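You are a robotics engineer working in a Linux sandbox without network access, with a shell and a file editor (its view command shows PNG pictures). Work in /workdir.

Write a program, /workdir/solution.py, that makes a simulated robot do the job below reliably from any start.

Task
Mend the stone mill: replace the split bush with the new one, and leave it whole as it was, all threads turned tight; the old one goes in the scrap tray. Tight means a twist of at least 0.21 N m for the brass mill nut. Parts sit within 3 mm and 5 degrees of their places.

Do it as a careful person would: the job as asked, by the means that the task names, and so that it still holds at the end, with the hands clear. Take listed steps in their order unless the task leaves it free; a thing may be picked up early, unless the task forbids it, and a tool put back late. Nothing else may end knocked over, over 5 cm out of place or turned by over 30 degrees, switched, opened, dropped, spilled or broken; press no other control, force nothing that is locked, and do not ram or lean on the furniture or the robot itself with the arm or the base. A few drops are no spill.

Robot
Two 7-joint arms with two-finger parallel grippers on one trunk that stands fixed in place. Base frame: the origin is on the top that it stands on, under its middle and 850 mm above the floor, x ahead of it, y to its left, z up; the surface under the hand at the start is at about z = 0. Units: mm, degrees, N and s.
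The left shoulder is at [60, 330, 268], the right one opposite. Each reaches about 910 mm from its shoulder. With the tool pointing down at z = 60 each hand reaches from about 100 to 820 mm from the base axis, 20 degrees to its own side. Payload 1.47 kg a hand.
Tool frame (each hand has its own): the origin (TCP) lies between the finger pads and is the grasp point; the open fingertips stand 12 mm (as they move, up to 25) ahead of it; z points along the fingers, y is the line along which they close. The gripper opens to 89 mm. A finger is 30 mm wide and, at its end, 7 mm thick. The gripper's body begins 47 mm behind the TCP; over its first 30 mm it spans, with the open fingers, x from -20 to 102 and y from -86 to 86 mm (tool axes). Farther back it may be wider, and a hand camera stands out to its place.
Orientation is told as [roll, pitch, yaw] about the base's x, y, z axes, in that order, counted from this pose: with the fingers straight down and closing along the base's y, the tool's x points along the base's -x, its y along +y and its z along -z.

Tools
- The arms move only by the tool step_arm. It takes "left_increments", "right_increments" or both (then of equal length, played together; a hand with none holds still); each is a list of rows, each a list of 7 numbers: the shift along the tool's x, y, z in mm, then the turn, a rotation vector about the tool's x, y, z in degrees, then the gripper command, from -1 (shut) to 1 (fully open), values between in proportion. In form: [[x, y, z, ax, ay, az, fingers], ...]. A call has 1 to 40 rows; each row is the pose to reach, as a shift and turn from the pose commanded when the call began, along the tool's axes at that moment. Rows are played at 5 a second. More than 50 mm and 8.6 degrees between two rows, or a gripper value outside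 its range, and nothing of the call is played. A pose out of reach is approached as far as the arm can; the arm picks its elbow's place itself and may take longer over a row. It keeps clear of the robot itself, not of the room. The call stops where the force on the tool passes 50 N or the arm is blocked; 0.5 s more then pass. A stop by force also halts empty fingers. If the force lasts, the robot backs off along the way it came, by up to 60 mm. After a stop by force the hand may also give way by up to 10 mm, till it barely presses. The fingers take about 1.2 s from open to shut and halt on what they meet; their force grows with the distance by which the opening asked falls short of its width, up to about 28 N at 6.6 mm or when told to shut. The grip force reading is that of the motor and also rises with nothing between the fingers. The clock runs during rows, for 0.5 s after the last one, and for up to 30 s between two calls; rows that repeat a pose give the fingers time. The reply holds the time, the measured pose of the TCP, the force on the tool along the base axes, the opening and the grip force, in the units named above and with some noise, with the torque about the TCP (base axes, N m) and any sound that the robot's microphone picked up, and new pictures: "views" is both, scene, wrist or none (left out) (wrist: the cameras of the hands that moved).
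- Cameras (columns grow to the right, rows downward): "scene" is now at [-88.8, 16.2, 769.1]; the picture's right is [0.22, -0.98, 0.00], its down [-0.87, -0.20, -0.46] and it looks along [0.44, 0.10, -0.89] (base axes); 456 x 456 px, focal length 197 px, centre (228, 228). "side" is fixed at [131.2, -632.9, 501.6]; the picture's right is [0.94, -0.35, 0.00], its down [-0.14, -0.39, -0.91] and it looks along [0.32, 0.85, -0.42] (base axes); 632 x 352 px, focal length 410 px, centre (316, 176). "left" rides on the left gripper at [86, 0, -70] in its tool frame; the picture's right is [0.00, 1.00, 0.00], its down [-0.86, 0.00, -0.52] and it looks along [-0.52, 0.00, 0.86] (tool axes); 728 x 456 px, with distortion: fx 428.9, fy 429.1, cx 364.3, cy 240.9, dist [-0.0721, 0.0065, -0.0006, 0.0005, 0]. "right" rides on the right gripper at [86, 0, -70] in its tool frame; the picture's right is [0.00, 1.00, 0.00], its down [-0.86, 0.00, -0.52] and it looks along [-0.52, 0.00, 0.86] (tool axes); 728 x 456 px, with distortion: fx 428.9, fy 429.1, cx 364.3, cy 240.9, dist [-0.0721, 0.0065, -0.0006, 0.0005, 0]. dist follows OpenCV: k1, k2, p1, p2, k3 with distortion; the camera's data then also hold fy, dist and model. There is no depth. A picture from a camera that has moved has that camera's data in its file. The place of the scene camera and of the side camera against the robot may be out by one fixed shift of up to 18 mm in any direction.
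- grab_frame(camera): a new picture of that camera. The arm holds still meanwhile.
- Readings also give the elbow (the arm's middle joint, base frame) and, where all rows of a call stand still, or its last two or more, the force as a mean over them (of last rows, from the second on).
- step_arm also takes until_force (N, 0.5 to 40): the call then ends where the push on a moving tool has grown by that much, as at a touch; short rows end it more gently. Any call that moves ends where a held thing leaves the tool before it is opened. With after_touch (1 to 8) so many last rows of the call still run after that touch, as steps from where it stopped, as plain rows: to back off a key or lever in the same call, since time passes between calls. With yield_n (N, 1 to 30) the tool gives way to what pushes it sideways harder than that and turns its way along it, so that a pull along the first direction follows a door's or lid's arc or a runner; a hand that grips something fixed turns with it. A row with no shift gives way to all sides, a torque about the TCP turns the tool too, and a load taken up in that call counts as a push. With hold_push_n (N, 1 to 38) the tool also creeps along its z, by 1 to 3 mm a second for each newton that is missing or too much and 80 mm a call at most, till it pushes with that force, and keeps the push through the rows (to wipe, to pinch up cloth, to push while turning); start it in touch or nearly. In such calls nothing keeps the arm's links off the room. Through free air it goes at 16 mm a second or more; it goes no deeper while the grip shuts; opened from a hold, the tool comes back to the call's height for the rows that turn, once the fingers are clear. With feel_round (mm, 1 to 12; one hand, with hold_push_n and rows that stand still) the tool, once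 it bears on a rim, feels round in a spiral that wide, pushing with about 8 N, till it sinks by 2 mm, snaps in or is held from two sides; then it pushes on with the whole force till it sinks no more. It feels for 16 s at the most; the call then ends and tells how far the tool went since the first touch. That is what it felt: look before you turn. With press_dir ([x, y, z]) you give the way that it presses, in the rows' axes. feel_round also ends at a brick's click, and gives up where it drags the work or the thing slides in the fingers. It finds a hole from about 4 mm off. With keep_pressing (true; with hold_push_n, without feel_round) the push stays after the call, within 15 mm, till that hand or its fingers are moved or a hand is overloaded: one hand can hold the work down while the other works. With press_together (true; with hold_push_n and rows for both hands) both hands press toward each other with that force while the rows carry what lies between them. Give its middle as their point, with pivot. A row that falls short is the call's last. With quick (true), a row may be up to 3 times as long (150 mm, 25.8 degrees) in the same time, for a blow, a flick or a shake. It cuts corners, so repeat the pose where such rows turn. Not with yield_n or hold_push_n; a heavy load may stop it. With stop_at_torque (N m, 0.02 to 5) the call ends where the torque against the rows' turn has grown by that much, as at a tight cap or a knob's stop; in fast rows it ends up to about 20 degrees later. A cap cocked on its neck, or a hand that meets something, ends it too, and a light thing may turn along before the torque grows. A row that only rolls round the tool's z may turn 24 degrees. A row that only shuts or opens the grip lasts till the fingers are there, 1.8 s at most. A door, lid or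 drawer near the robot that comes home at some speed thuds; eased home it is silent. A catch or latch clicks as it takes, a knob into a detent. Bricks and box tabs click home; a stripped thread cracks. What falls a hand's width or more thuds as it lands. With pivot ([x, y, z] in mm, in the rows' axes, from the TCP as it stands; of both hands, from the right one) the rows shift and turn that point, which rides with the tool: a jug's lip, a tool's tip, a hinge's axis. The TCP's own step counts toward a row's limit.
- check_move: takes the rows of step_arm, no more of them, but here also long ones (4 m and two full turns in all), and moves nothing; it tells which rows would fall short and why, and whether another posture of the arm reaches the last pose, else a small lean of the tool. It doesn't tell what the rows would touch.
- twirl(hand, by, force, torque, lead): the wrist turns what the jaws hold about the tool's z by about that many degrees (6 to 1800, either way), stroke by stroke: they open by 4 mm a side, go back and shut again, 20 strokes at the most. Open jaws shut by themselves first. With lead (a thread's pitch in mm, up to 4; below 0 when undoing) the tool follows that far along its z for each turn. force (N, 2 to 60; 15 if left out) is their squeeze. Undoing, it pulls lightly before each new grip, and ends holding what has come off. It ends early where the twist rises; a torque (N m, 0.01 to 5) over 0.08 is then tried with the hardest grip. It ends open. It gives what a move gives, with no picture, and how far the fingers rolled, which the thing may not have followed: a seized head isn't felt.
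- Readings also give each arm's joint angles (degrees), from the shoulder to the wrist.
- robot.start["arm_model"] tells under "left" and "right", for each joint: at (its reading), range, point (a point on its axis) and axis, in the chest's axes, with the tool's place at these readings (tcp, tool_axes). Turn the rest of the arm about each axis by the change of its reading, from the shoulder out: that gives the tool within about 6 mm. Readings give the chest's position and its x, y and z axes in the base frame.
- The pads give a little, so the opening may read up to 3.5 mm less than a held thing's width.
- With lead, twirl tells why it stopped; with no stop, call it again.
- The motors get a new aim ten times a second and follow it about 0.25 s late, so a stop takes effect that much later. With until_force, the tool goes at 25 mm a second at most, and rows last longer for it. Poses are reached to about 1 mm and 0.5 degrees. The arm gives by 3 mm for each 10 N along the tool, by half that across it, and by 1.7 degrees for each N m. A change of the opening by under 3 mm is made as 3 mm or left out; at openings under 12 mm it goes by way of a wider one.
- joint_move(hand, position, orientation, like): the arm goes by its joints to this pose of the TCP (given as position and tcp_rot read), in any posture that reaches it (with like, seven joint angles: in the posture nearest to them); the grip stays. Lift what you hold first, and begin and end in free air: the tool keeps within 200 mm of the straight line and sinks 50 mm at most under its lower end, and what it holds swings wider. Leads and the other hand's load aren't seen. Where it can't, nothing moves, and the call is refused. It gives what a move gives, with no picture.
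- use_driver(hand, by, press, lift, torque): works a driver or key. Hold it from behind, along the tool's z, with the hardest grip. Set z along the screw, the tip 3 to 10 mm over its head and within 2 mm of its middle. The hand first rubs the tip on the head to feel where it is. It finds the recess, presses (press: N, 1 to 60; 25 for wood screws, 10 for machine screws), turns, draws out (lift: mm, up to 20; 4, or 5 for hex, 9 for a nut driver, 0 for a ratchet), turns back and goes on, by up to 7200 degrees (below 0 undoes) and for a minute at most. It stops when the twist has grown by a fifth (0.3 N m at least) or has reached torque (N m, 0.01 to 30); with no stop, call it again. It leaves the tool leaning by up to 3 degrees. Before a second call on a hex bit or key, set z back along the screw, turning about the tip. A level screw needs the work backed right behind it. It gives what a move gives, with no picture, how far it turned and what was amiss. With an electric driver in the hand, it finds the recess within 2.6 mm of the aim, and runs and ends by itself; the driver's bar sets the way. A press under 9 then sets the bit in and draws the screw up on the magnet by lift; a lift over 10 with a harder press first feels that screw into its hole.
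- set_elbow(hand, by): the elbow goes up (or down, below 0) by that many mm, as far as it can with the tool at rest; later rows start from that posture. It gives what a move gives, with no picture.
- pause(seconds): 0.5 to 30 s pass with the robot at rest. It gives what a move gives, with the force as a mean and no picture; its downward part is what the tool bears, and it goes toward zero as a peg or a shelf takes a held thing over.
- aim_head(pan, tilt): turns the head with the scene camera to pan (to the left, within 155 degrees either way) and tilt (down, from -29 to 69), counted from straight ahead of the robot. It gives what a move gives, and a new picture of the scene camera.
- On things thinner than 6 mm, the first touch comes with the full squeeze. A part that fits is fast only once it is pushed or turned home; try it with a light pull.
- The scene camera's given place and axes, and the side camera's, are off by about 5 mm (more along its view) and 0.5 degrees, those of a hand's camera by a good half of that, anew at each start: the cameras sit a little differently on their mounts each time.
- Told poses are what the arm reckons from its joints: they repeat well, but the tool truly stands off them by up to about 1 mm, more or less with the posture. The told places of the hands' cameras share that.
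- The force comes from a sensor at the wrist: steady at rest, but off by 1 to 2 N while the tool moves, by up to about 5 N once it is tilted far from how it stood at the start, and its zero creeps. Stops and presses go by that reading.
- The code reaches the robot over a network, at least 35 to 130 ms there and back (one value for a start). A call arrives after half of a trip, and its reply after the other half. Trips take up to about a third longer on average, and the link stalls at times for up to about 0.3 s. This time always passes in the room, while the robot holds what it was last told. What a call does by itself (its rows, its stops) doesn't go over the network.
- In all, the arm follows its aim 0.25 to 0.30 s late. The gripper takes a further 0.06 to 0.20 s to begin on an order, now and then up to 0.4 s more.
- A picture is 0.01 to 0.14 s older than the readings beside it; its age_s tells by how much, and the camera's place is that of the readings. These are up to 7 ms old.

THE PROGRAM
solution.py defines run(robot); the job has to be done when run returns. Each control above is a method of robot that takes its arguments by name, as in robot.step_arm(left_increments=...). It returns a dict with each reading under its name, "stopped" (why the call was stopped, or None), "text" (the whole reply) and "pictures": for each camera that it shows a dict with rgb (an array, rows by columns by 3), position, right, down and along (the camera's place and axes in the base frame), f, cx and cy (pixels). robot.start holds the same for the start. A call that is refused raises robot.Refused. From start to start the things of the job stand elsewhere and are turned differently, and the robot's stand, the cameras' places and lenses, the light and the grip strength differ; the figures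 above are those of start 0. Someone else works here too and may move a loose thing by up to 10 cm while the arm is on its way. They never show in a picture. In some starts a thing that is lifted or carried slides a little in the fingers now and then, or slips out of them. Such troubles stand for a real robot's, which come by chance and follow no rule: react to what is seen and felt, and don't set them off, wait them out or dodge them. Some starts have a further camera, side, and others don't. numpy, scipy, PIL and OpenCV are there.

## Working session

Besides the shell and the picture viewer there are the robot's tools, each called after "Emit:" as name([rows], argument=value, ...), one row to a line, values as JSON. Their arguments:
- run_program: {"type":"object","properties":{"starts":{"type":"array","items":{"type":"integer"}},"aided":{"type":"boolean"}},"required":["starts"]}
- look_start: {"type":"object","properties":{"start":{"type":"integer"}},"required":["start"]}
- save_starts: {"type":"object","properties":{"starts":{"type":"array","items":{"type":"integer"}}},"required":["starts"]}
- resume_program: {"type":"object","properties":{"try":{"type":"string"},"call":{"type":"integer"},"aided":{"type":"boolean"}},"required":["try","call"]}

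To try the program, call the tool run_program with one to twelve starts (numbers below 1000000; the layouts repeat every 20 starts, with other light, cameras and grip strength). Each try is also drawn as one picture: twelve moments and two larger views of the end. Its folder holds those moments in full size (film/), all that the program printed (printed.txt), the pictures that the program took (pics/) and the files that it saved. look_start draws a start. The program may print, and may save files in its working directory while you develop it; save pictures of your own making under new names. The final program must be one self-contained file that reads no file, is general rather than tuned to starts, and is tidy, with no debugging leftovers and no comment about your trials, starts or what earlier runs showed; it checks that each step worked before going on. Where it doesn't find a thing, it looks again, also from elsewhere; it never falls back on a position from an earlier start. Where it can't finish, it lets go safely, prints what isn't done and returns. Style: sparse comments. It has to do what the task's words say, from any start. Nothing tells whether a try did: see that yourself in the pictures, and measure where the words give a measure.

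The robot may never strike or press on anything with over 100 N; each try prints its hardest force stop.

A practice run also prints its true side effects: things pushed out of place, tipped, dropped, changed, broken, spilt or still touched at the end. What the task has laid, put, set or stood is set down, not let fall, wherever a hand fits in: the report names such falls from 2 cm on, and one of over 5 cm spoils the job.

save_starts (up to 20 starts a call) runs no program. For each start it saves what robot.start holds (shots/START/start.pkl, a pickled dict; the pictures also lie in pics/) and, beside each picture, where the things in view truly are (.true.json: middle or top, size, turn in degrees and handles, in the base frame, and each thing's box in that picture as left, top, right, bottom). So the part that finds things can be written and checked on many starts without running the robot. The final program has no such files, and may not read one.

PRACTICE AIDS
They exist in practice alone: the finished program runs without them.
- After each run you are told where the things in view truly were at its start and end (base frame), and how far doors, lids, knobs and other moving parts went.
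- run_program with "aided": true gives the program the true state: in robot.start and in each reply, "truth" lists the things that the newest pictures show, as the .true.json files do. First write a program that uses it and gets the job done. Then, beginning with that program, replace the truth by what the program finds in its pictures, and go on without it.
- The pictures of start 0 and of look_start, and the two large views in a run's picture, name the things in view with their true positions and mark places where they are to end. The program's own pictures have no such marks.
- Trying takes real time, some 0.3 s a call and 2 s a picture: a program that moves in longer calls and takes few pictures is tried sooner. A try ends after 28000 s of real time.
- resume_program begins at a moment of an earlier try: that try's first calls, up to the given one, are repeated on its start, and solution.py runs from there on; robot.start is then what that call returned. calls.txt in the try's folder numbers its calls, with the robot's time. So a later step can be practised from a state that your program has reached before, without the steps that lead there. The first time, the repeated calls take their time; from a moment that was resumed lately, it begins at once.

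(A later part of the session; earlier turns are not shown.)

```bash
cd /workdir && cat > lst.py <<'E'
import json,pickle,glob
for s in range(20):
    th={}
    for f in glob.glob(f'shots/{s}/pics/*.true.json'):
        for t in json.load(open(f))['things']: th[t['name']]=t
    d=pickle.load(open(f'shots/{s}/start.pkl','rb'))
    print('==',s,d['left_position'],d['left_tcp_rot'],d['right_position'],d['right_tcp_rot'],d['head pan, tilt'],d['chest position'],list(d['pictures']), d['pictures']['scene']['position'], d['pictures']['scene']['f'],d['pictures']['left']['f'],d['pictures']['right']['f'])
    for n in ['stone mill bed','new bush','top millstone','brass mill nut','split bush','scrap tray','mill board','stone mill leaflet']:
        if n in th:
            t=th[n];print('   ',n,t['centre'],t['size'],t['yaw'],t['tilt'],t['foot_top_z'])
    print('   other:',[(n,t.get('centre')) for n,t in th.items() if n not in ['stone mill bed','new bush','top millstone','brass mill nut','split bush','scrap tray','mill board','stone mill leaflet']])
E
python3 lst.py
python3 -c "
from PIL import Image
im=Image.new('RGB',(456*5,456*4))
for s in range(20):
    im.paste(Image.open(f'shots/{s}/pics/000_scene.png'),(456*(s%5),456*(s//5)))
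im.save('m_scene.png')"
```

```text
== 0 [243.4, 686.3, 415.6] [0.0, 0.0, -0.1] [461.6, -34.3, 354.5] [0.0, 0.0, 0.0] [12.8, 62.9] [0.0, -0.1, 268.1] ['scene', 'right', 'left', 'side'] [-88.8  16.2 769.1] 196.9 428.9 428.9
    stone mill bed [335.0, 96.0, 68.0] [242.0, 208.0, 120.0] -90.0 0 [8.0, 128.0]
    new bush [255.0, 383.0, 36.0] [34.0, 34.0, 56.0] -90.0 0 [8.0, 64.0]
    top millstone [335.0, 132.0, 93.0] [137.0, 100.0, 66.0] -90.0 0 [60.0, 126.0]
    brass mill nut [335.0, 113.0, 126.0] [30.0, 30.0, 20.0] -90.0 0 [116.0, 135.0]
    scrap tray [334.0, -130.0, 21.0] [120.0, 100.0, 25.0] -90.0 0 [8.0, 33.0]
    mill board [335.0, 113.0, 4.0] [620.0, 230.0, 8.0] -90.0 0 [0.0, 8.0]
    stone mill leaflet [583.0, 8.0, 133.0] [420.0, 193.0, 265.0] -90.0 0 [0.0, 265.0]
   other: [('mill scrap', None), ('cookie can lid', [270.0, 700.0, 102.0]), ('can seamer chuck', [470.0, 820.0, 190.0]), ('cashew cookie', [270.0, 700.0, 43.0]), ('can seamer lifting lever', [478.0, 720.0, 124.0]), ('full cookie can', [270.0, 700.0, 50.0]), ('empty cookie can', [270.0, 590.0, 50.0]), ('can seamer', [505.0, 820.0, 150.0]), ('impulse bag sealer press arm', [550.0, -364.0, 132.0])]
== 1 [418.1, 476.6, 381.8] [0.1, 0.0, 0.0] [388.3, -50.3, 314.1] [0.0, 0.0, 0.1] [13.5, 63.9] [-0.1, 0.0, 268.0] ['scene', 'right', 'left', 'side'] [-90.5  16.7 767.8] 233.4 428.9 428.9
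    stone mill bed [250.0, 70.0, 68.0] [242.0, 208.0, 120.0] -93.0 0 [8.0, 128.0]
    new bush [187.0, 361.0, 36.0] [34.0, 34.0, 56.0] -93.0 0 [8.0, 64.0]
    top millstone [252.0, 105.0, 93.0] [137.0, 100.0, 66.0] -93.0 0 [60.0, 126.0]
    brass mill nut [251.0, 87.0, 126.0] [30.0, 30.0, 20.0] -93.0 0 [116.0, 135.0]
    scrap tray [237.0, -156.0, 21.0] [120.0, 100.0, 25.0] -93.0 0 [8.0, 33.0]
    mill board [251.0, 87.0, 4.0] [620.0, 230.0, 8.0] -93.0 0 [0.0, 8.0]
    stone mill leaflet [526.0, 11.0, 133.0] [420.0, 193.0, 265.0] -93.0 0 [0.0, 265.0]
   other: [('mill scrap', None), ('market dial scale pan', [519.0, 343.0, 203.0]), ('label printer roll cover', [533.0, 520.0, 104.0]), ('label printer print button', [460.0, 495.0, 78.0]), ('market dial scale', [516.0, 343.0, 85.0]), ('can seamer lifting lever', [428.0, 720.0, 124.0]), ('label printer plug', [681.0, 480.0, 130.0]), ('label printer', [482.0, 520.0, 51.0]), ('impulse bag sealer press arm', [500.0, -364.0, 132.0])]
== 2 [377.5, 268.6, 319.6] [0.0, 0.0, 0.0] [384.7, -74.9, 345.6] [0.0, 0.0, 0.2] [4.6, 55.3] [0.0, -0.1, 268.1] ['scene', 'right', 'left', 'side'] [-76.2   6.7 779.5] 188.1 428.9 428.9
    stone mill bed [265.0, 15.0, 68.0] [242.0, 208.0, 120.0] -90.0 0 [8.0, 128.0]
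    new bush [185.0, 302.0, 36.0] [34.0, 34.0, 56.0] -90.0 0 [8.0, 64.0]
    top millstone [265.0, 51.0, 93.0] [137.0, 100.0, 66.0] -90.0 0 [60.0, 126.0]
    brass mill nut [265.0, 32.0, 126.0] [30.0, 30.0, 20.0] -90.0 0 [116.0, 135.0]
    scrap tray [265.0, -211.0, 21.0] [120.0, 100.0, 25.0] -90.0 0 [8.0, 33.0]
    mill board [265.0, 32.0, 4.0] [620.0, 230.0, 8.0] -90.0 0 [0.0, 8.0]
    stone mill leaflet [554.0, 57.0, 133.0] [420.0, 193.0, 265.0] -93.0 0 [0.0, 265.0]
   other: [('mill scrap', None), ('market dial scale pan', [544.0, 375.0, 203.0]), ('market dial scale', [541.0, 374.0, 85.0]), ('impulse bag sealer press arm', [550.0, -314.0, 132.0]), ('label printer print button', [510.0, 545.0, 78.0]), ('label printer roll cover', [583.0, 570.0, 104.0]), ('cookie can lid', [265.0, 535.0, 2.0])]
== 3 [332.0, 322.6, 363.0] [-0.1, 0.1, 0.1] [317.7, -37.2, 387.2] [0.0, 0.0, 0.0] [14.3, 61.1] [0.0, -0.0, 268.1] ['scene', 'right', 'left', 'side'] [-86.6  18.7 771.4] 200.8 428.9 428.9
    stone mill bed [305.0, 69.0, 68.0] [242.0, 208.0, 120.0] -99.0 0 [8.0, 128.0]
    new bush [268.0, 365.0, 36.0] [34.0, 34.0, 56.0] -99.0 0 [8.0, 64.0]
    top millstone [310.0, 104.0, 93.0] [137.0, 100.0, 66.0] -99.0 0 [60.0, 126.0]
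    brass mill nut [307.0, 86.0, 126.0] [30.0, 30.0, 20.0] -99.0 0 [116.0, 135.0]
    split bush [307.0, 86.0, 88.0] [34.0, 34.0, 56.0] -99.0 0 [60.0, 116.0]
    scrap tray [271.0, -154.0, 21.0] [120.0, 100.0, 25.0] -99.0 0 [8.0, 33.0]
    mill board [307.0, 86.0, 4.0] [620.0, 230.0, 8.0] -99.0 0 [0.0, 8.0]
    stone mill leaflet [584.0, 9.0, 133.0] [420.0, 193.0, 265.0] -89.0 0 [0.0, 265.0]
   other: [('mill scrap', None), ('market dial scale pan', [648.0, 330.0, 203.0]), ('label printer print button', [510.0, 495.0, 78.0]), ('cookie can lid', [265.0, 485.0, 2.0]), ('label printer roll cover', [583.0, 520.0, 104.0]), ('market dial scale', [645.0, 329.0, 85.0]), ('empty cookie can', [270.0, 590.0, 50.0]), ('label printer', [532.0, 520.0, 51.0])]
== 4 [415.0, 205.9, 315.9] [0.0, -0.1, 0.2] [363.3, -145.4, 325.5] [0.0, 0.0, 0.1] [3.8, 63.5] [0.2, -0.1, 268.1] ['scene', 'right', 'left', 'side'] [-88.    4.8 768.3] 186.7 428.9 428.9
    stone mill bed [246.0, -30.0, 68.0] [242.0, 208.0, 120.0] -89.0 0 [8.0, 128.0]
    new bush [160.0, 255.0, 36.0] [34.0, 34.0, 56.0] -89.0 0 [8.0, 64.0]
    top millstone [246.0, 6.0, 93.0] [137.0, 100.0, 66.0] -89.0 0 [60.0, 126.0]
    brass mill nut [246.0, -13.0, 126.0] [30.0, 30.0, 20.0] -89.0 0 [116.0, 135.0]
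    scrap tray [252.0, -256.0, 21.0] [120.0, 100.0, 25.0] -89.0 0 [8.0, 33.0]
    mill board [246.0, -13.0, 4.0] [620.0, 230.0, 8.0] -89.0 0 [0.0, 8.0]
    stone mill leaflet [554.0, -47.0, 133.0] [420.0, 193.0, 265.0] -92.0 0 [0.0, 265.0]
   other: [('mill scrap', None), ('market dial scale pan', [593.0, 268.0, 203.0]), ('market dial scale', [589.0, 268.0, 85.0]), ('label printer print button', [510.0, 445.0, 78.0]), ('label printer roll cover', [583.0, 470.0, 104.0]), ('impulse bag sealer press arm', [550.0, -414.0, 132.0]), ('label printer', [532.0, 470.0, 51.0]), ('cookie can lid', [265.0, 435.0, 2.0]), ('label printer plug', [731.0, 430.0, 130.0])]
== 5 [337.1, 200.4, 396.6] [-0.1, 0.0, 0.0] [371.2, -125.5, 405.2] [0.0, 0.0, 0.0] [6.9, 61.2] [-0.0, -0.1, 267.9] ['scene', 'right', 'left', 'side'] [-84.9   9.1 771.3] 222.5 428.9 428.9
    stone mill bed [276.0, -4.0, 68.0] [242.0, 208.0, 120.0] -91.0 0 [8.0, 128.0]
    new bush [201.0, 284.0, 36.0] [34.0, 34.0, 56.0] -91.0 0 [8.0, 64.0]
    top millstone [276.0, 31.0, 93.0] [137.0, 100.0, 66.0] -91.0 0 [60.0, 126.0]
    brass mill nut [276.0, 13.0, 126.0] [30.0, 30.0, 20.0] -91.0 0 [116.0, 135.0]
    scrap tray [272.0, -230.0, 21.0] [120.0, 100.0, 25.0] -91.0 0 [8.0, 33.0]
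    mill board [276.0, 13.0, 4.0] [620.0, 230.0, 8.0] -91.0 0 [0.0, 8.0]
    stone mill leaflet [548.0, -51.0, 133.0] [420.0, 193.0, 265.0] -89.0 0 [0.0, 265.0]
   other: [('mill scrap', None), ('market dial scale pan', [559.0, 286.0, 203.0]), ('market dial scale', [556.0, 286.0, 85.0]), ('impulse bag sealer press arm', [550.0, -414.0, 132.0]), ('label printer print button', [510.0, 445.0, 78.0])]
== 6 [404.9, 334.6, 406.0] [-0.1, 0.0, 0.0] [391.5, 15.6, 412.7] [0.0, 0.0, 0.0] [10.7, 62.4] [-0.0, -0.1, 268.1] ['scene', 'right', 'left', 'side'] [-87.5  13.6 769.7] 195.7 428.9 428.9
    stone mill bed [286.0, 82.0, 68.0] [242.0, 208.0, 120.0] -93.0 0 [8.0, 128.0]
    new bush [222.0, 373.0, 36.0] [34.0, 34.0, 56.0] -93.0 0 [8.0, 64.0]
    top millstone [288.0, 118.0, 93.0] [137.0, 100.0, 66.0] -93.0 0 [60.0, 126.0]
    brass mill nut [287.0, 99.0, 126.0] [30.0, 30.0, 20.0] -93.0 0 [116.0, 135.0]
    scrap tray [273.0, -144.0, 21.0] [120.0, 100.0, 25.0] -93.0 0 [8.0, 33.0]
    mill board [287.0, 99.0, 4.0] [620.0, 230.0, 8.0] -93.0 0 [0.0, 8.0]
    stone mill leaflet [541.0, 8.0, 133.0] [420.0, 193.0, 265.0] -91.0 0 [0.0, 265.0]
   other: [('mill scrap', None), ('market dial scale pan', [599.0, 332.0, 203.0]), ('market dial scale', [596.0, 332.0, 85.0]), ('label printer print button', [510.0, 495.0, 78.0]), ('label printer roll cover', [583.0, 520.0, 104.0]), ('label printer', [532.0, 520.0, 51.0]), ('label printer plug', [731.0, 480.0, 130.0])]
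== 7 [356.8, 162.0, 351.5] [0.0, 0.0, 0.1] [369.0, -131.5, 385.7] [0.1, -0.1, 0.3] [3.8, 60.4] [0.1, -0.0, 268.0] ['scene', 'right', 'left', 'side'] [-83.4   5.  772.3] 236.2 428.9 428.9
    stone mill bed [285.0, -30.0, 68.0] [242.0, 208.0, 120.0] -92.0 0 [8.0, 128.0]
    new bush [214.0, 260.0, 36.0] [34.0, 34.0, 56.0] -92.0 0 [8.0, 64.0]
    top millstone [286.0, 6.0, 93.0] [137.0, 100.0, 66.0] -92.0 0 [60.0, 126.0]
    brass mill nut [285.0, -13.0, 126.0] [30.0, 30.0, 20.0] -92.0 0 [116.0, 135.0]
    split bush [285.0, -13.0, 88.0] [34.0, 34.0, 56.0] -92.0 0 [60.0, 116.0]
    scrap tray [277.0, -255.0, 21.0] [120.0, 100.0, 25.0] -92.0 0 [8.0, 33.0]
    mill board [285.0, -13.0, 4.0] [620.0, 230.0, 8.0] -92.0 0 [0.0, 8.0]
    stone mill leaflet [564.0, -49.0, 133.0] [420.0, 193.0, 265.0] -93.0 0 [0.0, 265.0]
   other: [('mill scrap', None), ('market dial scale pan', [561.0, 274.0, 203.0]), ('market dial scale', [558.0, 274.0, 85.0]), ('impulse bag sealer press arm', [550.0, -414.0, 132.0]), ('label printer print button', [510.0, 445.0, 78.0])]
== 8 [378.4, 100.9, 322.9] [0.0, 0.0, 0.0] [328.1, -214.0, 374.2] [0.0, 0.0, 0.0] [-4.2, 63.0] [0.0, -0.1, 267.9] ['scene', 'right', 'left', 'side'] [-87.3  -5.4 769. ] 217.6 428.9 428.9
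    stone mill bed [262.0, -54.0, 68.0] [242.0, 208.0, 120.0] -88.0 0 [8.0, 128.0]
    new bush [172.0, 230.0, 36.0] [34.0, 34.0, 56.0] -88.0 0 [8.0, 64.0]
    top millstone [261.0, -18.0, 93.0] [137.0, 100.0, 66.0] -88.0 0 [60.0, 126.0]
    brass mill nut [262.0, -37.0, 126.0] [30.0, 30.0, 20.0] -88.0 0 [116.0, 135.0]
    scrap tray [270.0, -280.0, 21.0] [120.0, 100.0, 25.0] -88.0 0 [8.0, 33.0]
    mill board [262.0, -37.0, 4.0] [620.0, 230.0, 8.0] -88.0 0 [0.0, 8.0]
    stone mill leaflet [524.0, -94.0, 133.0] [420.0, 193.0, 265.0] -96.0 0 [0.0, 265.0]
   other: [('mill scrap', None), ('market dial scale pan', [607.0, 248.0, 203.0]), ('market dial scale', [603.0, 248.0, 85.0]), ('label printer print button', [510.0, 395.0, 78.0]), ('impulse bag sealer press arm', [550.0, -464.0, 132.0]), ('label printer roll cover', [583.0, 420.0, 104.0]), ('cookie can lid', [265.0, 385.0, 2.0])]
== 9 [353.8, 298.5, 323.7] [0.1, 0.1, 0.0] [391.0, -23.2, 405.3] [-0.1, -0.1, 0.2] [12.7, 60.1] [-0.1, 0.1, 268.1] ['scene', 'right', 'left', 'side'] [-84.6  17.  772.8] 206.6 428.9 428.9
    stone mill bed [318.0, 81.0, 68.0] [242.0, 208.0, 120.0] -91.0 0 [8.0, 128.0]
    new bush [241.0, 369.0, 36.0] [34.0, 34.0, 56.0] -91.0 0 [8.0, 64.0]
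    top millstone [318.0, 117.0, 93.0] [137.0, 100.0, 66.0] -91.0 0 [60.0, 126.0]
    brass mill nut [318.0, 98.0, 126.0] [30.0, 30.0, 20.0] -91.0 0 [116.0, 135.0]
    split bush [318.0, 98.0, 88.0] [34.0, 34.0, 56.0] -91.0 0 [60.0, 116.0]
    scrap tray [315.0, -145.0, 21.0] [120.0, 100.0, 25.0] -91.0 0 [8.0, 33.0]
    mill board [318.0, 98.0, 4.0] [620.0, 230.0, 8.0] -91.0 0 [0.0, 8.0]
    stone mill leaflet [587.0, 1.0, 133.0] [420.0, 193.0, 265.0] -89.0 0 [0.0, 265.0]
   other: [('mill scrap', None), ('market dial scale pan', [584.0, 341.0, 203.0]), ('market dial scale', [580.0, 340.0, 85.0]), ('label printer print button', [510.0, 495.0, 78.0]), ('cookie can lid', [265.0, 485.0, 2.0]), ('label printer roll cover', [583.0, 520.0, 104.0]), ('label printer', [532.0, 520.0, 51.0]), ('empty cookie can', [270.0, 590.0, 50.0])]
== 10 [344.9, 184.8, 340.1] [0.0, -0.2, 0.1] [369.1, -130.0, 322.7] [0.1, 0.0, 0.0] [4.9, 68.8] [-0.1, 0.1, 268.1] ['scene', 'right', 'left', 'side'] [-96.6   5.5 762.1] 230.1 428.9 428.9
    stone mill bed [260.0, -10.0, 68.0] [242.0, 208.0, 120.0] -88.0 0 [8.0, 128.0]
    new bush [172.0, 274.0, 36.0] [34.0, 34.0, 56.0] -88.0 0 [8.0, 64.0]
    top millstone [259.0, 25.0, 93.0] [137.0, 100.0, 66.0] -88.0 0 [60.0, 126.0]
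    brass mill nut [260.0, 7.0, 126.0] [30.0, 30.0, 20.0] -88.0 0 [116.0, 135.0]
    split bush [260.0, 7.0, 88.0] [34.0, 34.0, 56.0] -88.0 0 [60.0, 116.0]
    scrap tray [267.0, -236.0, 21.0] [120.0, 100.0, 25.0] -88.0 0 [8.0, 33.0]
    mill board [260.0, 7.0, 4.0] [620.0, 230.0, 8.0] -88.0 0 [0.0, 8.0]
    stone mill leaflet [511.0, -84.0, 133.0] [420.0, 193.0, 265.0] -91.0 0 [0.0, 265.0]
   other: [('mill scrap', None), ('market dial scale pan', [514.0, 234.0, 203.0]), ('market dial scale', [510.0, 234.0, 85.0]), ('label printer print button', [460.0, 395.0, 78.0]), ('label printer roll cover', [533.0, 420.0, 104.0]), ('impulse bag sealer press arm', [500.0, -464.0, 132.0]), ('cookie can lid', [215.0, 385.0, 2.0]), ('label printer', [482.0, 420.0, 51.0])]
== 11 [365.5, 140.3, 314.8] [0.0, 0.0, 0.0] [341.1, -193.0, 384.5] [0.2, -0.1, 0.1] [-3.3, 62.3] [0.1, 0.1, 268.2] ['scene', 'right', 'left', 'side'] [-86.1  -4.3 769.9] 215.5 428.9 428.9
    stone mill bed [254.0, -29.0, 68.0] [242.0, 208.0, 120.0] -88.0 0 [8.0, 128.0]
    new bush [166.0, 255.0, 36.0] [34.0, 34.0, 56.0] -88.0 0 [8.0, 64.0]
    top millstone [253.0, 6.0, 93.0] [137.0, 100.0, 66.0] -88.0 0 [60.0, 126.0]
    brass mill nut [253.0, -12.0, 126.0] [30.0, 30.0, 20.0] -88.0 0 [116.0, 135.0]
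    scrap tray [261.0, -255.0, 21.0] [120.0, 100.0, 25.0] -88.0 0 [8.0, 33.0]
    mill board [253.0, -12.0, 4.0] [620.0, 230.0, 8.0] -88.0 0 [0.0, 8.0]
    stone mill leaflet [576.0, -44.0, 133.0] [420.0, 193.0, 265.0] -86.0 0 [0.0, 265.0]
   other: [('mill scrap', None), ('market dial scale pan', [634.0, 288.0, 203.0]), ('market dial scale', [631.0, 288.0, 85.0]), ('impulse bag sealer press arm', [550.0, -414.0, 132.0]), ('label printer print button', [510.0, 445.0, 78.0]), ('cookie can lid', [265.0, 435.0, 2.0]), ('label printer roll cover', [583.0, 470.0, 104.0])]
== 12 [390.2, -34.2, 292.4] [0.0, 0.0, 0.0] [295.1, -443.2, 419.9] [0.0, 0.0, -0.1] [-16.5, 62.5] [-0.2, -0.0, 268.1] ['scene', 'right', 'left', 'side'] [-89.3 -20.9 769.6] 220.6 428.9 428.9
    stone mill bed [261.0, -168.0, 68.0] [242.0, 208.0, 120.0] -92.0 0 [8.0, 128.0]
    new bush [192.0, 122.0, 36.0] [34.0, 34.0, 56.0] -92.0 0 [8.0, 64.0]
    top millstone [263.0, -132.0, 93.0] [137.0, 100.0, 66.0] -92.0 0 [60.0, 126.0]
    brass mill nut [262.0, -151.0, 126.0] [30.0, 30.0, 20.0] -92.0 0 [116.0, 135.0]
    split bush [262.0, -151.0, 88.0] [34.0, 34.0, 56.0] -92.0 0 [60.0, 116.0]
    scrap tray [253.0, -394.0, 21.0] [120.0, 100.0, 25.0] -92.0 0 [8.0, 33.0]
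    mill board [262.0, -151.0, 4.0] [620.0, 230.0, 8.0] -92.0 0 [0.0, 8.0]
    stone mill leaflet [567.0, -147.0, 133.0] [420.0, 193.0, 265.0] -90.0 0 [0.0, 265.0]
   other: [('mill scrap', None), ('market dial scale pan', [553.0, 170.0, 203.0]), ('market dial scale', [550.0, 170.0, 85.0]), ('impulse bag sealer press arm', [550.0, -514.0, 132.0]), ('wafer rolls bag', [320.0, -589.0, 13.0])]
== 13 [407.4, 219.8, 325.1] [0.0, 0.0, 0.1] [362.7, -147.5, 326.8] [0.0, 0.0, 0.0] [-0.4, 58.6] [0.2, 0.1, 268.0] ['scene', 'right', 'left', 'side'] [-8.060e+01 -6.000e-01  7.748e+02] 225.5 428.9 428.9
    stone mill bed [350.0, -18.0, 68.0] [242.0, 208.0, 120.0] -91.0 0 [8.0, 128.0]
    new bush [274.0, 270.0, 36.0] [34.0, 34.0, 56.0] -91.0 0 [8.0, 64.0]
    top millstone [350.0, 17.0, 93.0] [137.0, 100.0, 66.0] -91.0 0 [60.0, 126.0]
    brass mill nut [350.0, -1.0, 126.0] [30.0, 30.0, 20.0] -91.0 0 [116.0, 135.0]
    split bush [350.0, -1.0, 88.0] [34.0, 34.0, 56.0] -91.0 0 [60.0, 116.0]
    scrap tray [346.0, -244.0, 21.0] [120.0, 100.0, 25.0] -91.0 0 [8.0, 33.0]
    mill board [350.0, -1.0, 4.0] [620.0, 230.0, 8.0] -91.0 0 [0.0, 8.0]
    stone mill leaflet [580.0, -95.0, 133.0] [420.0, 193.0, 265.0] -90.0 0 [0.0, 265.0]
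   other: [('mill scrap', None), ('market dial scale pan', [584.0, 231.0, 203.0]), ('market dial scale', [580.0, 230.0, 85.0]), ('label printer print button', [510.0, 395.0, 78.0]), ('label printer roll cover', [583.0, 420.0, 104.0]), ('label printer', [532.0, 420.0, 51.0]), ('cookie can lid', [265.0, 385.0, 2.0]), ('label printer plug', [731.0, 380.0, 130.0])]
== 14 [327.8, 365.6, 375.9] [0.1, 0.0, 0.2] [462.1, 23.7, 312.6] [0.0, 0.0, 0.1] [8.2, 61.7] [-0.0, -0.0, 268.0] ['scene', 'right', 'left', 'side'] [-86.   10.6 770.6] 176.8 428.9 428.9
    stone mill bed [287.0, 90.0, 68.0] [242.0, 208.0, 120.0] -89.0 0 [8.0, 128.0]
    new bush [203.0, 376.0, 36.0] [34.0, 34.0, 56.0] -89.0 0 [8.0, 64.0]
    top millstone [287.0, 126.0, 93.0] [137.0, 100.0, 66.0] -89.0 0 [60.0, 126.0]
    brass mill nut [287.0, 107.0, 126.0] [30.0, 30.0, 20.0] -89.0 0 [116.0, 135.0]
    split bush [287.0, 107.0, 88.0] [34.0, 34.0, 56.0] -89.0 0 [60.0, 116.0]
    scrap tray [291.0, -136.0, 21.0] [120.0, 100.0, 25.0] -89.0 0 [8.0, 33.0]
    mill board [287.0, 107.0, 4.0] [620.0, 230.0, 8.0] -89.0 0 [0.0, 8.0]
    stone mill leaflet [545.0, 6.0, 133.0] [420.0, 193.0, 265.0] -90.0 0 [0.0, 265.0]
   other: [('mill scrap', None), ('market dial scale pan', [554.0, 327.0, 203.0]), ('market dial scale', [551.0, 327.0, 85.0]), ('label printer print button', [510.0, 495.0, 78.0]), ('cookie can lid', [265.0, 485.0, 2.0]), ('label printer roll cover', [583.0, 520.0, 104.0]), ('empty cookie can', [270.0, 590.0, 50.0]), ('impulse bag sealer press arm', [550.0, -364.0, 132.0])]
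== 15 [389.0, 250.5, 369.4] [0.2, 0.0, 0.2] [370.1, -126.9, 325.9] [0.0, 0.0, 0.1] [8.8, 61.4] [-0.1, -0.1, 268.1] ['scene', 'right', 'left', 'side'] [-85.5  11.4 771.1] 185.7 428.9 428.9
    stone mill bed [280.0, 16.0, 68.0] [242.0, 208.0, 120.0] -90.0 0 [8.0, 128.0]
    new bush [198.0, 303.0, 36.0] [34.0, 34.0, 56.0] -90.0 0 [8.0, 64.0]
    top millstone [280.0, 52.0, 93.0] [137.0, 100.0, 66.0] -90.0 0 [60.0, 126.0]
    brass mill nut [280.0, 33.0, 126.0] [30.0, 30.0, 20.0] -90.0 0 [116.0, 135.0]
    scrap tray [282.0, -209.0, 21.0] [120.0, 100.0, 25.0] -90.0 0 [8.0, 33.0]
    mill board [280.0, 34.0, 4.0] [620.0, 230.0, 8.0] -90.0 0 [0.0, 8.0]
    stone mill leaflet [528.0, -49.0, 133.0] [420.0, 193.0, 265.0] -87.0 0 [0.0, 265.0]
   other: [('mill scrap', None), ('market dial scale pan', [508.0, 293.0, 203.0]), ('market dial scale', [504.0, 293.0, 85.0]), ('impulse bag sealer press arm', [550.0, -414.0, 132.0]), ('label printer roll cover', [583.0, 470.0, 104.0]), ('cookie can lid', [265.0, 435.0, 2.0]), ('label printer', [532.0, 470.0, 51.0]), ('label printer plug', [731.0, 430.0, 130.0])]
== 16 [316.7, 47.0, 399.8] [0.0, 0.0, 0.0] [344.9, -308.2, 344.1] [-0.1, 0.0, 0.2] [-5.5, 61.8] [0.1, -0.0, 268.1] ['scene', 'right', 'left', 'side'] [-85.6  -7.2 770.5] 221.7 428.9 428.9
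    stone mill bed [268.0, -84.0, 68.0] [242.0, 208.0, 120.0] -97.0 0 [8.0, 128.0]
    new bush [221.0, 211.0, 36.0] [34.0, 34.0, 56.0] -97.0 0 [8.0, 64.0]
    top millstone [272.0, -48.0, 93.0] [137.0, 100.0, 66.0] -97.0 0 [60.0, 126.0]
    brass mill nut [270.0, -67.0, 126.0] [30.0, 30.0, 20.0] -97.0 0 [116.0, 135.0]
    split bush [270.0, -67.0, 88.0] [34.0, 34.0, 56.0] -97.0 0 [60.0, 116.0]
    scrap tray [242.0, -308.0, 21.0] [120.0, 100.0, 25.0] -97.0 0 [8.0, 33.0]
    mill board [270.0, -67.0, 4.0] [620.0, 230.0, 8.0] -97.0 0 [0.0, 8.0]
    stone mill leaflet [559.0, -150.0, 133.0] [420.0, 193.0, 265.0] -92.0 0 [0.0, 265.0]
   other: [('mill scrap', None), ('impulse bag sealer press arm', [550.0, -514.0, 132.0]), ('market dial scale pan', [632.0, 191.0, 203.0]), ('wafer rolls bag', [320.0, -589.0, 13.0])]
== 17 [372.1, 123.1, 411.8] [0.0, 0.0, 0.0] [347.4, -181.3, 388.6] [0.0, 0.0, -0.1] [-9.6, 62.9] [-0.1, 0.0, 268.0] ['scene', 'right', 'left', 'side'] [-88.  -12.1 769.1] 214.6 428.9 428.9
    stone mill bed [267.0, -60.0, 68.0] [242.0, 208.0, 120.0] -93.0 0 [8.0, 128.0]
    new bush [202.0, 231.0, 36.0] [34.0, 34.0, 56.0] -93.0 0 [8.0, 64.0]
    top millstone [269.0, -25.0, 93.0] [137.0, 100.0, 66.0] -93.0 0 [60.0, 126.0]
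    brass mill nut [268.0, -43.0, 126.0] [30.0, 30.0, 20.0] -93.0 0 [116.0, 135.0]
    scrap tray [255.0, -286.0, 21.0] [120.0, 100.0, 25.0] -93.0 0 [8.0, 33.0]
    mill board [268.0, -43.0, 4.0] [620.0, 230.0, 8.0] -93.0 0 [0.0, 8.0]
    stone mill leaflet [556.0, -133.0, 133.0] [420.0, 193.0, 265.0] -88.0 0 [0.0, 265.0]
   other: [('mill scrap', None), ('market dial scale pan', [639.0, 197.0, 203.0]), ('label printer print button', [510.0, 345.0, 78.0]), ('market dial scale', [635.0, 197.0, 85.0]), ('label printer roll cover', [583.0, 370.0, 104.0])]
== 18 [358.7, 157.2, 350.1] [0.1, 0.0, 0.1] [382.6, -84.7, 339.0] [0.0, 0.0, 0.0] [2.7, 63.6] [0.1, -0.0, 267.9] ['scene', 'right', 'left', 'side'] [-88.1   3.4 768.2] 220.8 428.9 428.9
    stone mill bed [255.0, 1.0, 68.0] [242.0, 208.0, 120.0] -89.0 0 [8.0, 128.0]
    new bush [170.0, 286.0, 36.0] [34.0, 34.0, 56.0] -89.0 0 [8.0, 64.0]
    top millstone [255.0, 36.0, 93.0] [137.0, 100.0, 66.0] -89.0 0 [60.0, 126.0]
    brass mill nut [255.0, 18.0, 126.0] [30.0, 30.0, 20.0] -89.0 0 [116.0, 135.0]
    scrap tray [260.0, -225.0, 21.0] [120.0, 100.0, 25.0] -89.0 0 [8.0, 33.0]
    mill board [255.0, 18.0, 4.0] [620.0, 230.0, 8.0] -89.0 0 [0.0, 8.0]
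    stone mill leaflet [506.0, -44.0, 133.0] [420.0, 193.0, 265.0] -89.0 0 [0.0, 265.0]
   other: [('mill scrap', None), ('market dial scale pan', [551.0, 287.0, 203.0]), ('market dial scale', [548.0, 288.0, 85.0]), ('impulse bag sealer press arm', [550.0, -414.0, 132.0]), ('label printer print button', [510.0, 445.0, 78.0])]
== 19 [384.8, 257.2, 319.0] [0.0, 0.0, 0.0] [384.6, -72.8, 344.8] [0.0, 0.0, 0.0] [0.6, 66.3] [0.1, 0.0, 268.0] ['scene', 'right', 'left', 'side'] [-9.22e+01  7.00e-01  7.65e+02] 233.3 428.9 428.9
    stone mill bed [240.0, 27.0, 68.0] [242.0, 208.0, 120.0] -91.0 0 [8.0, 128.0]
    new bush [167.0, 316.0, 36.0] [34.0, 34.0, 56.0] -91.0 0 [8.0, 64.0]
    top millstone [241.0, 63.0, 93.0] [137.0, 100.0, 66.0] -91.0 0 [60.0, 126.0]
    brass mill nut [241.0, 44.0, 126.0] [30.0, 30.0, 20.0] -91.0 0 [116.0, 135.0]
    scrap tray [235.0, -199.0, 21.0] [120.0, 100.0, 25.0] -91.0 0 [8.0, 33.0]
    mill board [241.0, 44.0, 4.0] [620.0, 230.0, 8.0] -91.0 0 [0.0, 8.0]
    stone mill leaflet [585.0, 25.0, 133.0] [420.0, 193.0, 265.0] -88.0 0 [0.0, 265.0]
   other: [('mill scrap', None), ('market dial scale pan', [631.0, 351.0, 203.0]), ('market dial scale', [628.0, 351.0, 85.0]), ('label printer print button', [510.0, 495.0, 78.0]), ('label printer roll cover', [583.0, 520.0, 104.0]), ('impulse bag sealer press arm', [550.0, -364.0, 132.0]), ('cookie can lid', [265.0, 485.0, 2.0]), ('label printer', [533.0, 520.0, 51.0])]
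```

View /workdir/m_scene.png

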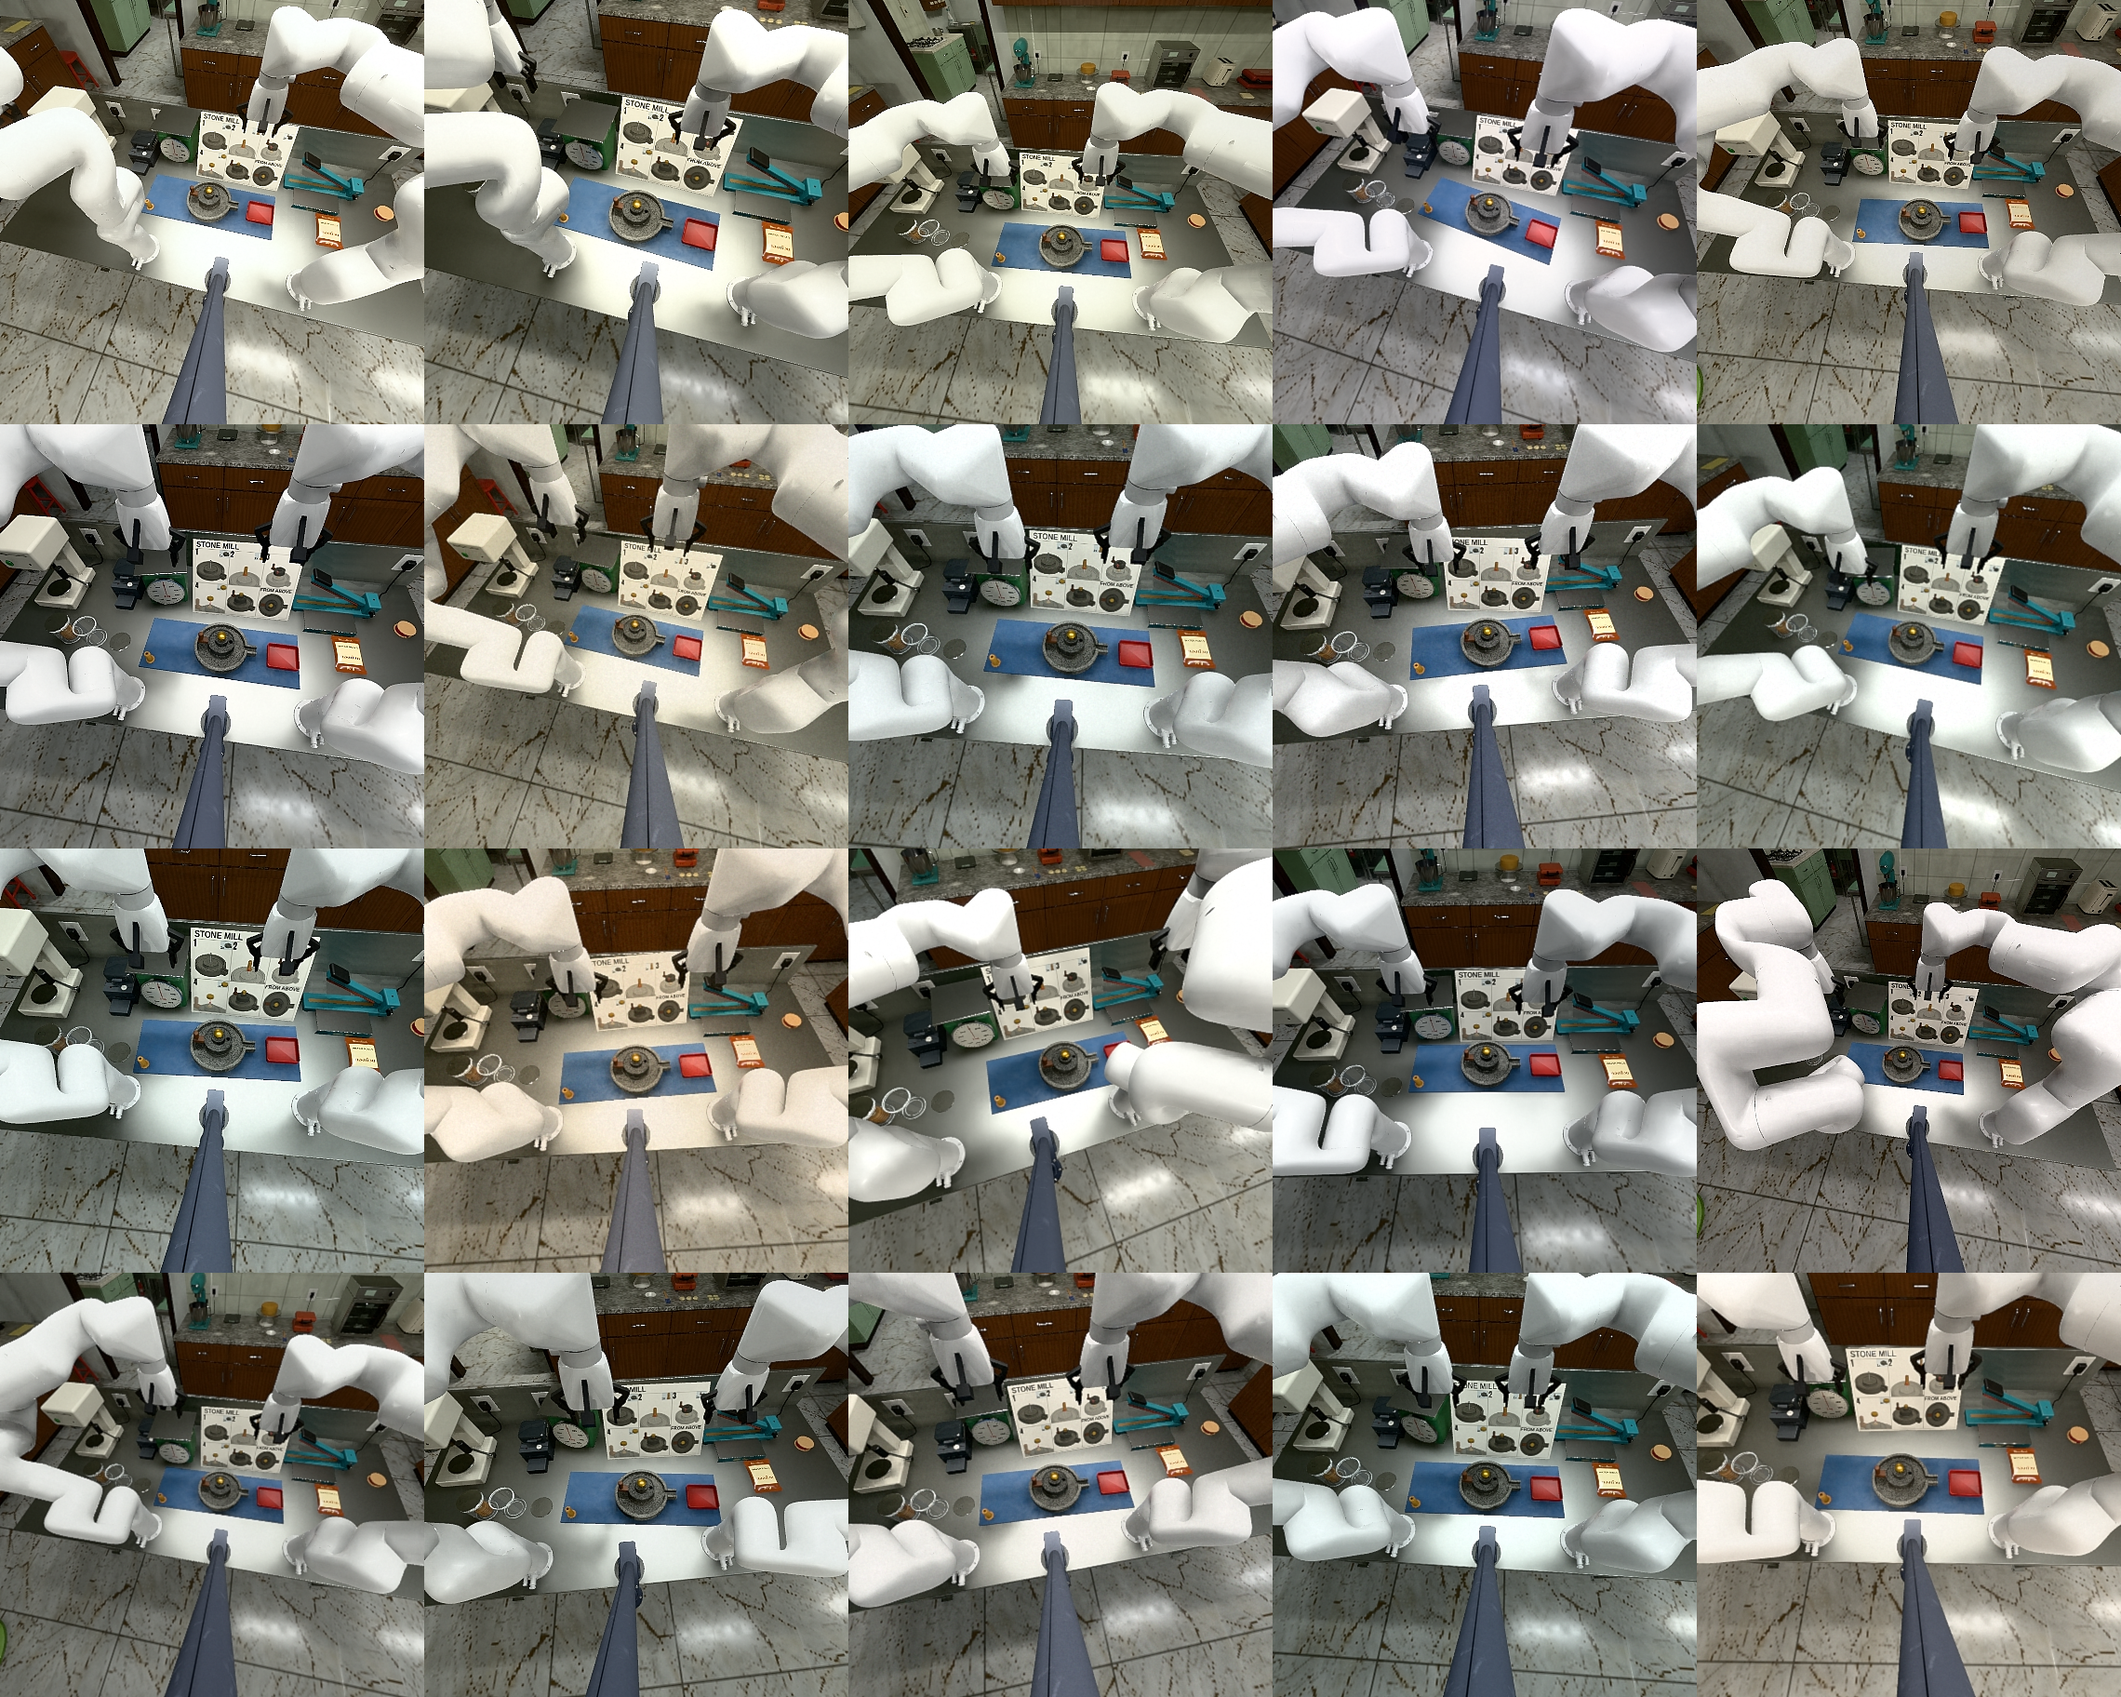

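```bash
cd /workdir && python3 -c "
from PIL import Image
im=Image.open('shots/0/pics/000_right.png').rotate(180).crop((0,0,620,350)).resize((1860,1050),Image.LANCZOS); im.save('v1.png')
im=Image.new('RGB',(728*2,456*2))
for i,(s,c) in enumerate([(13,'right'),(3,'right'),(12,'left'),(16,'left')]):
    im.paste(Image.open(f'shots/{s}/pics/000_{c}.png'),(728*(i%2),456*(i//2)))
im.save('v2.png')"
```

```text
(no output)
```

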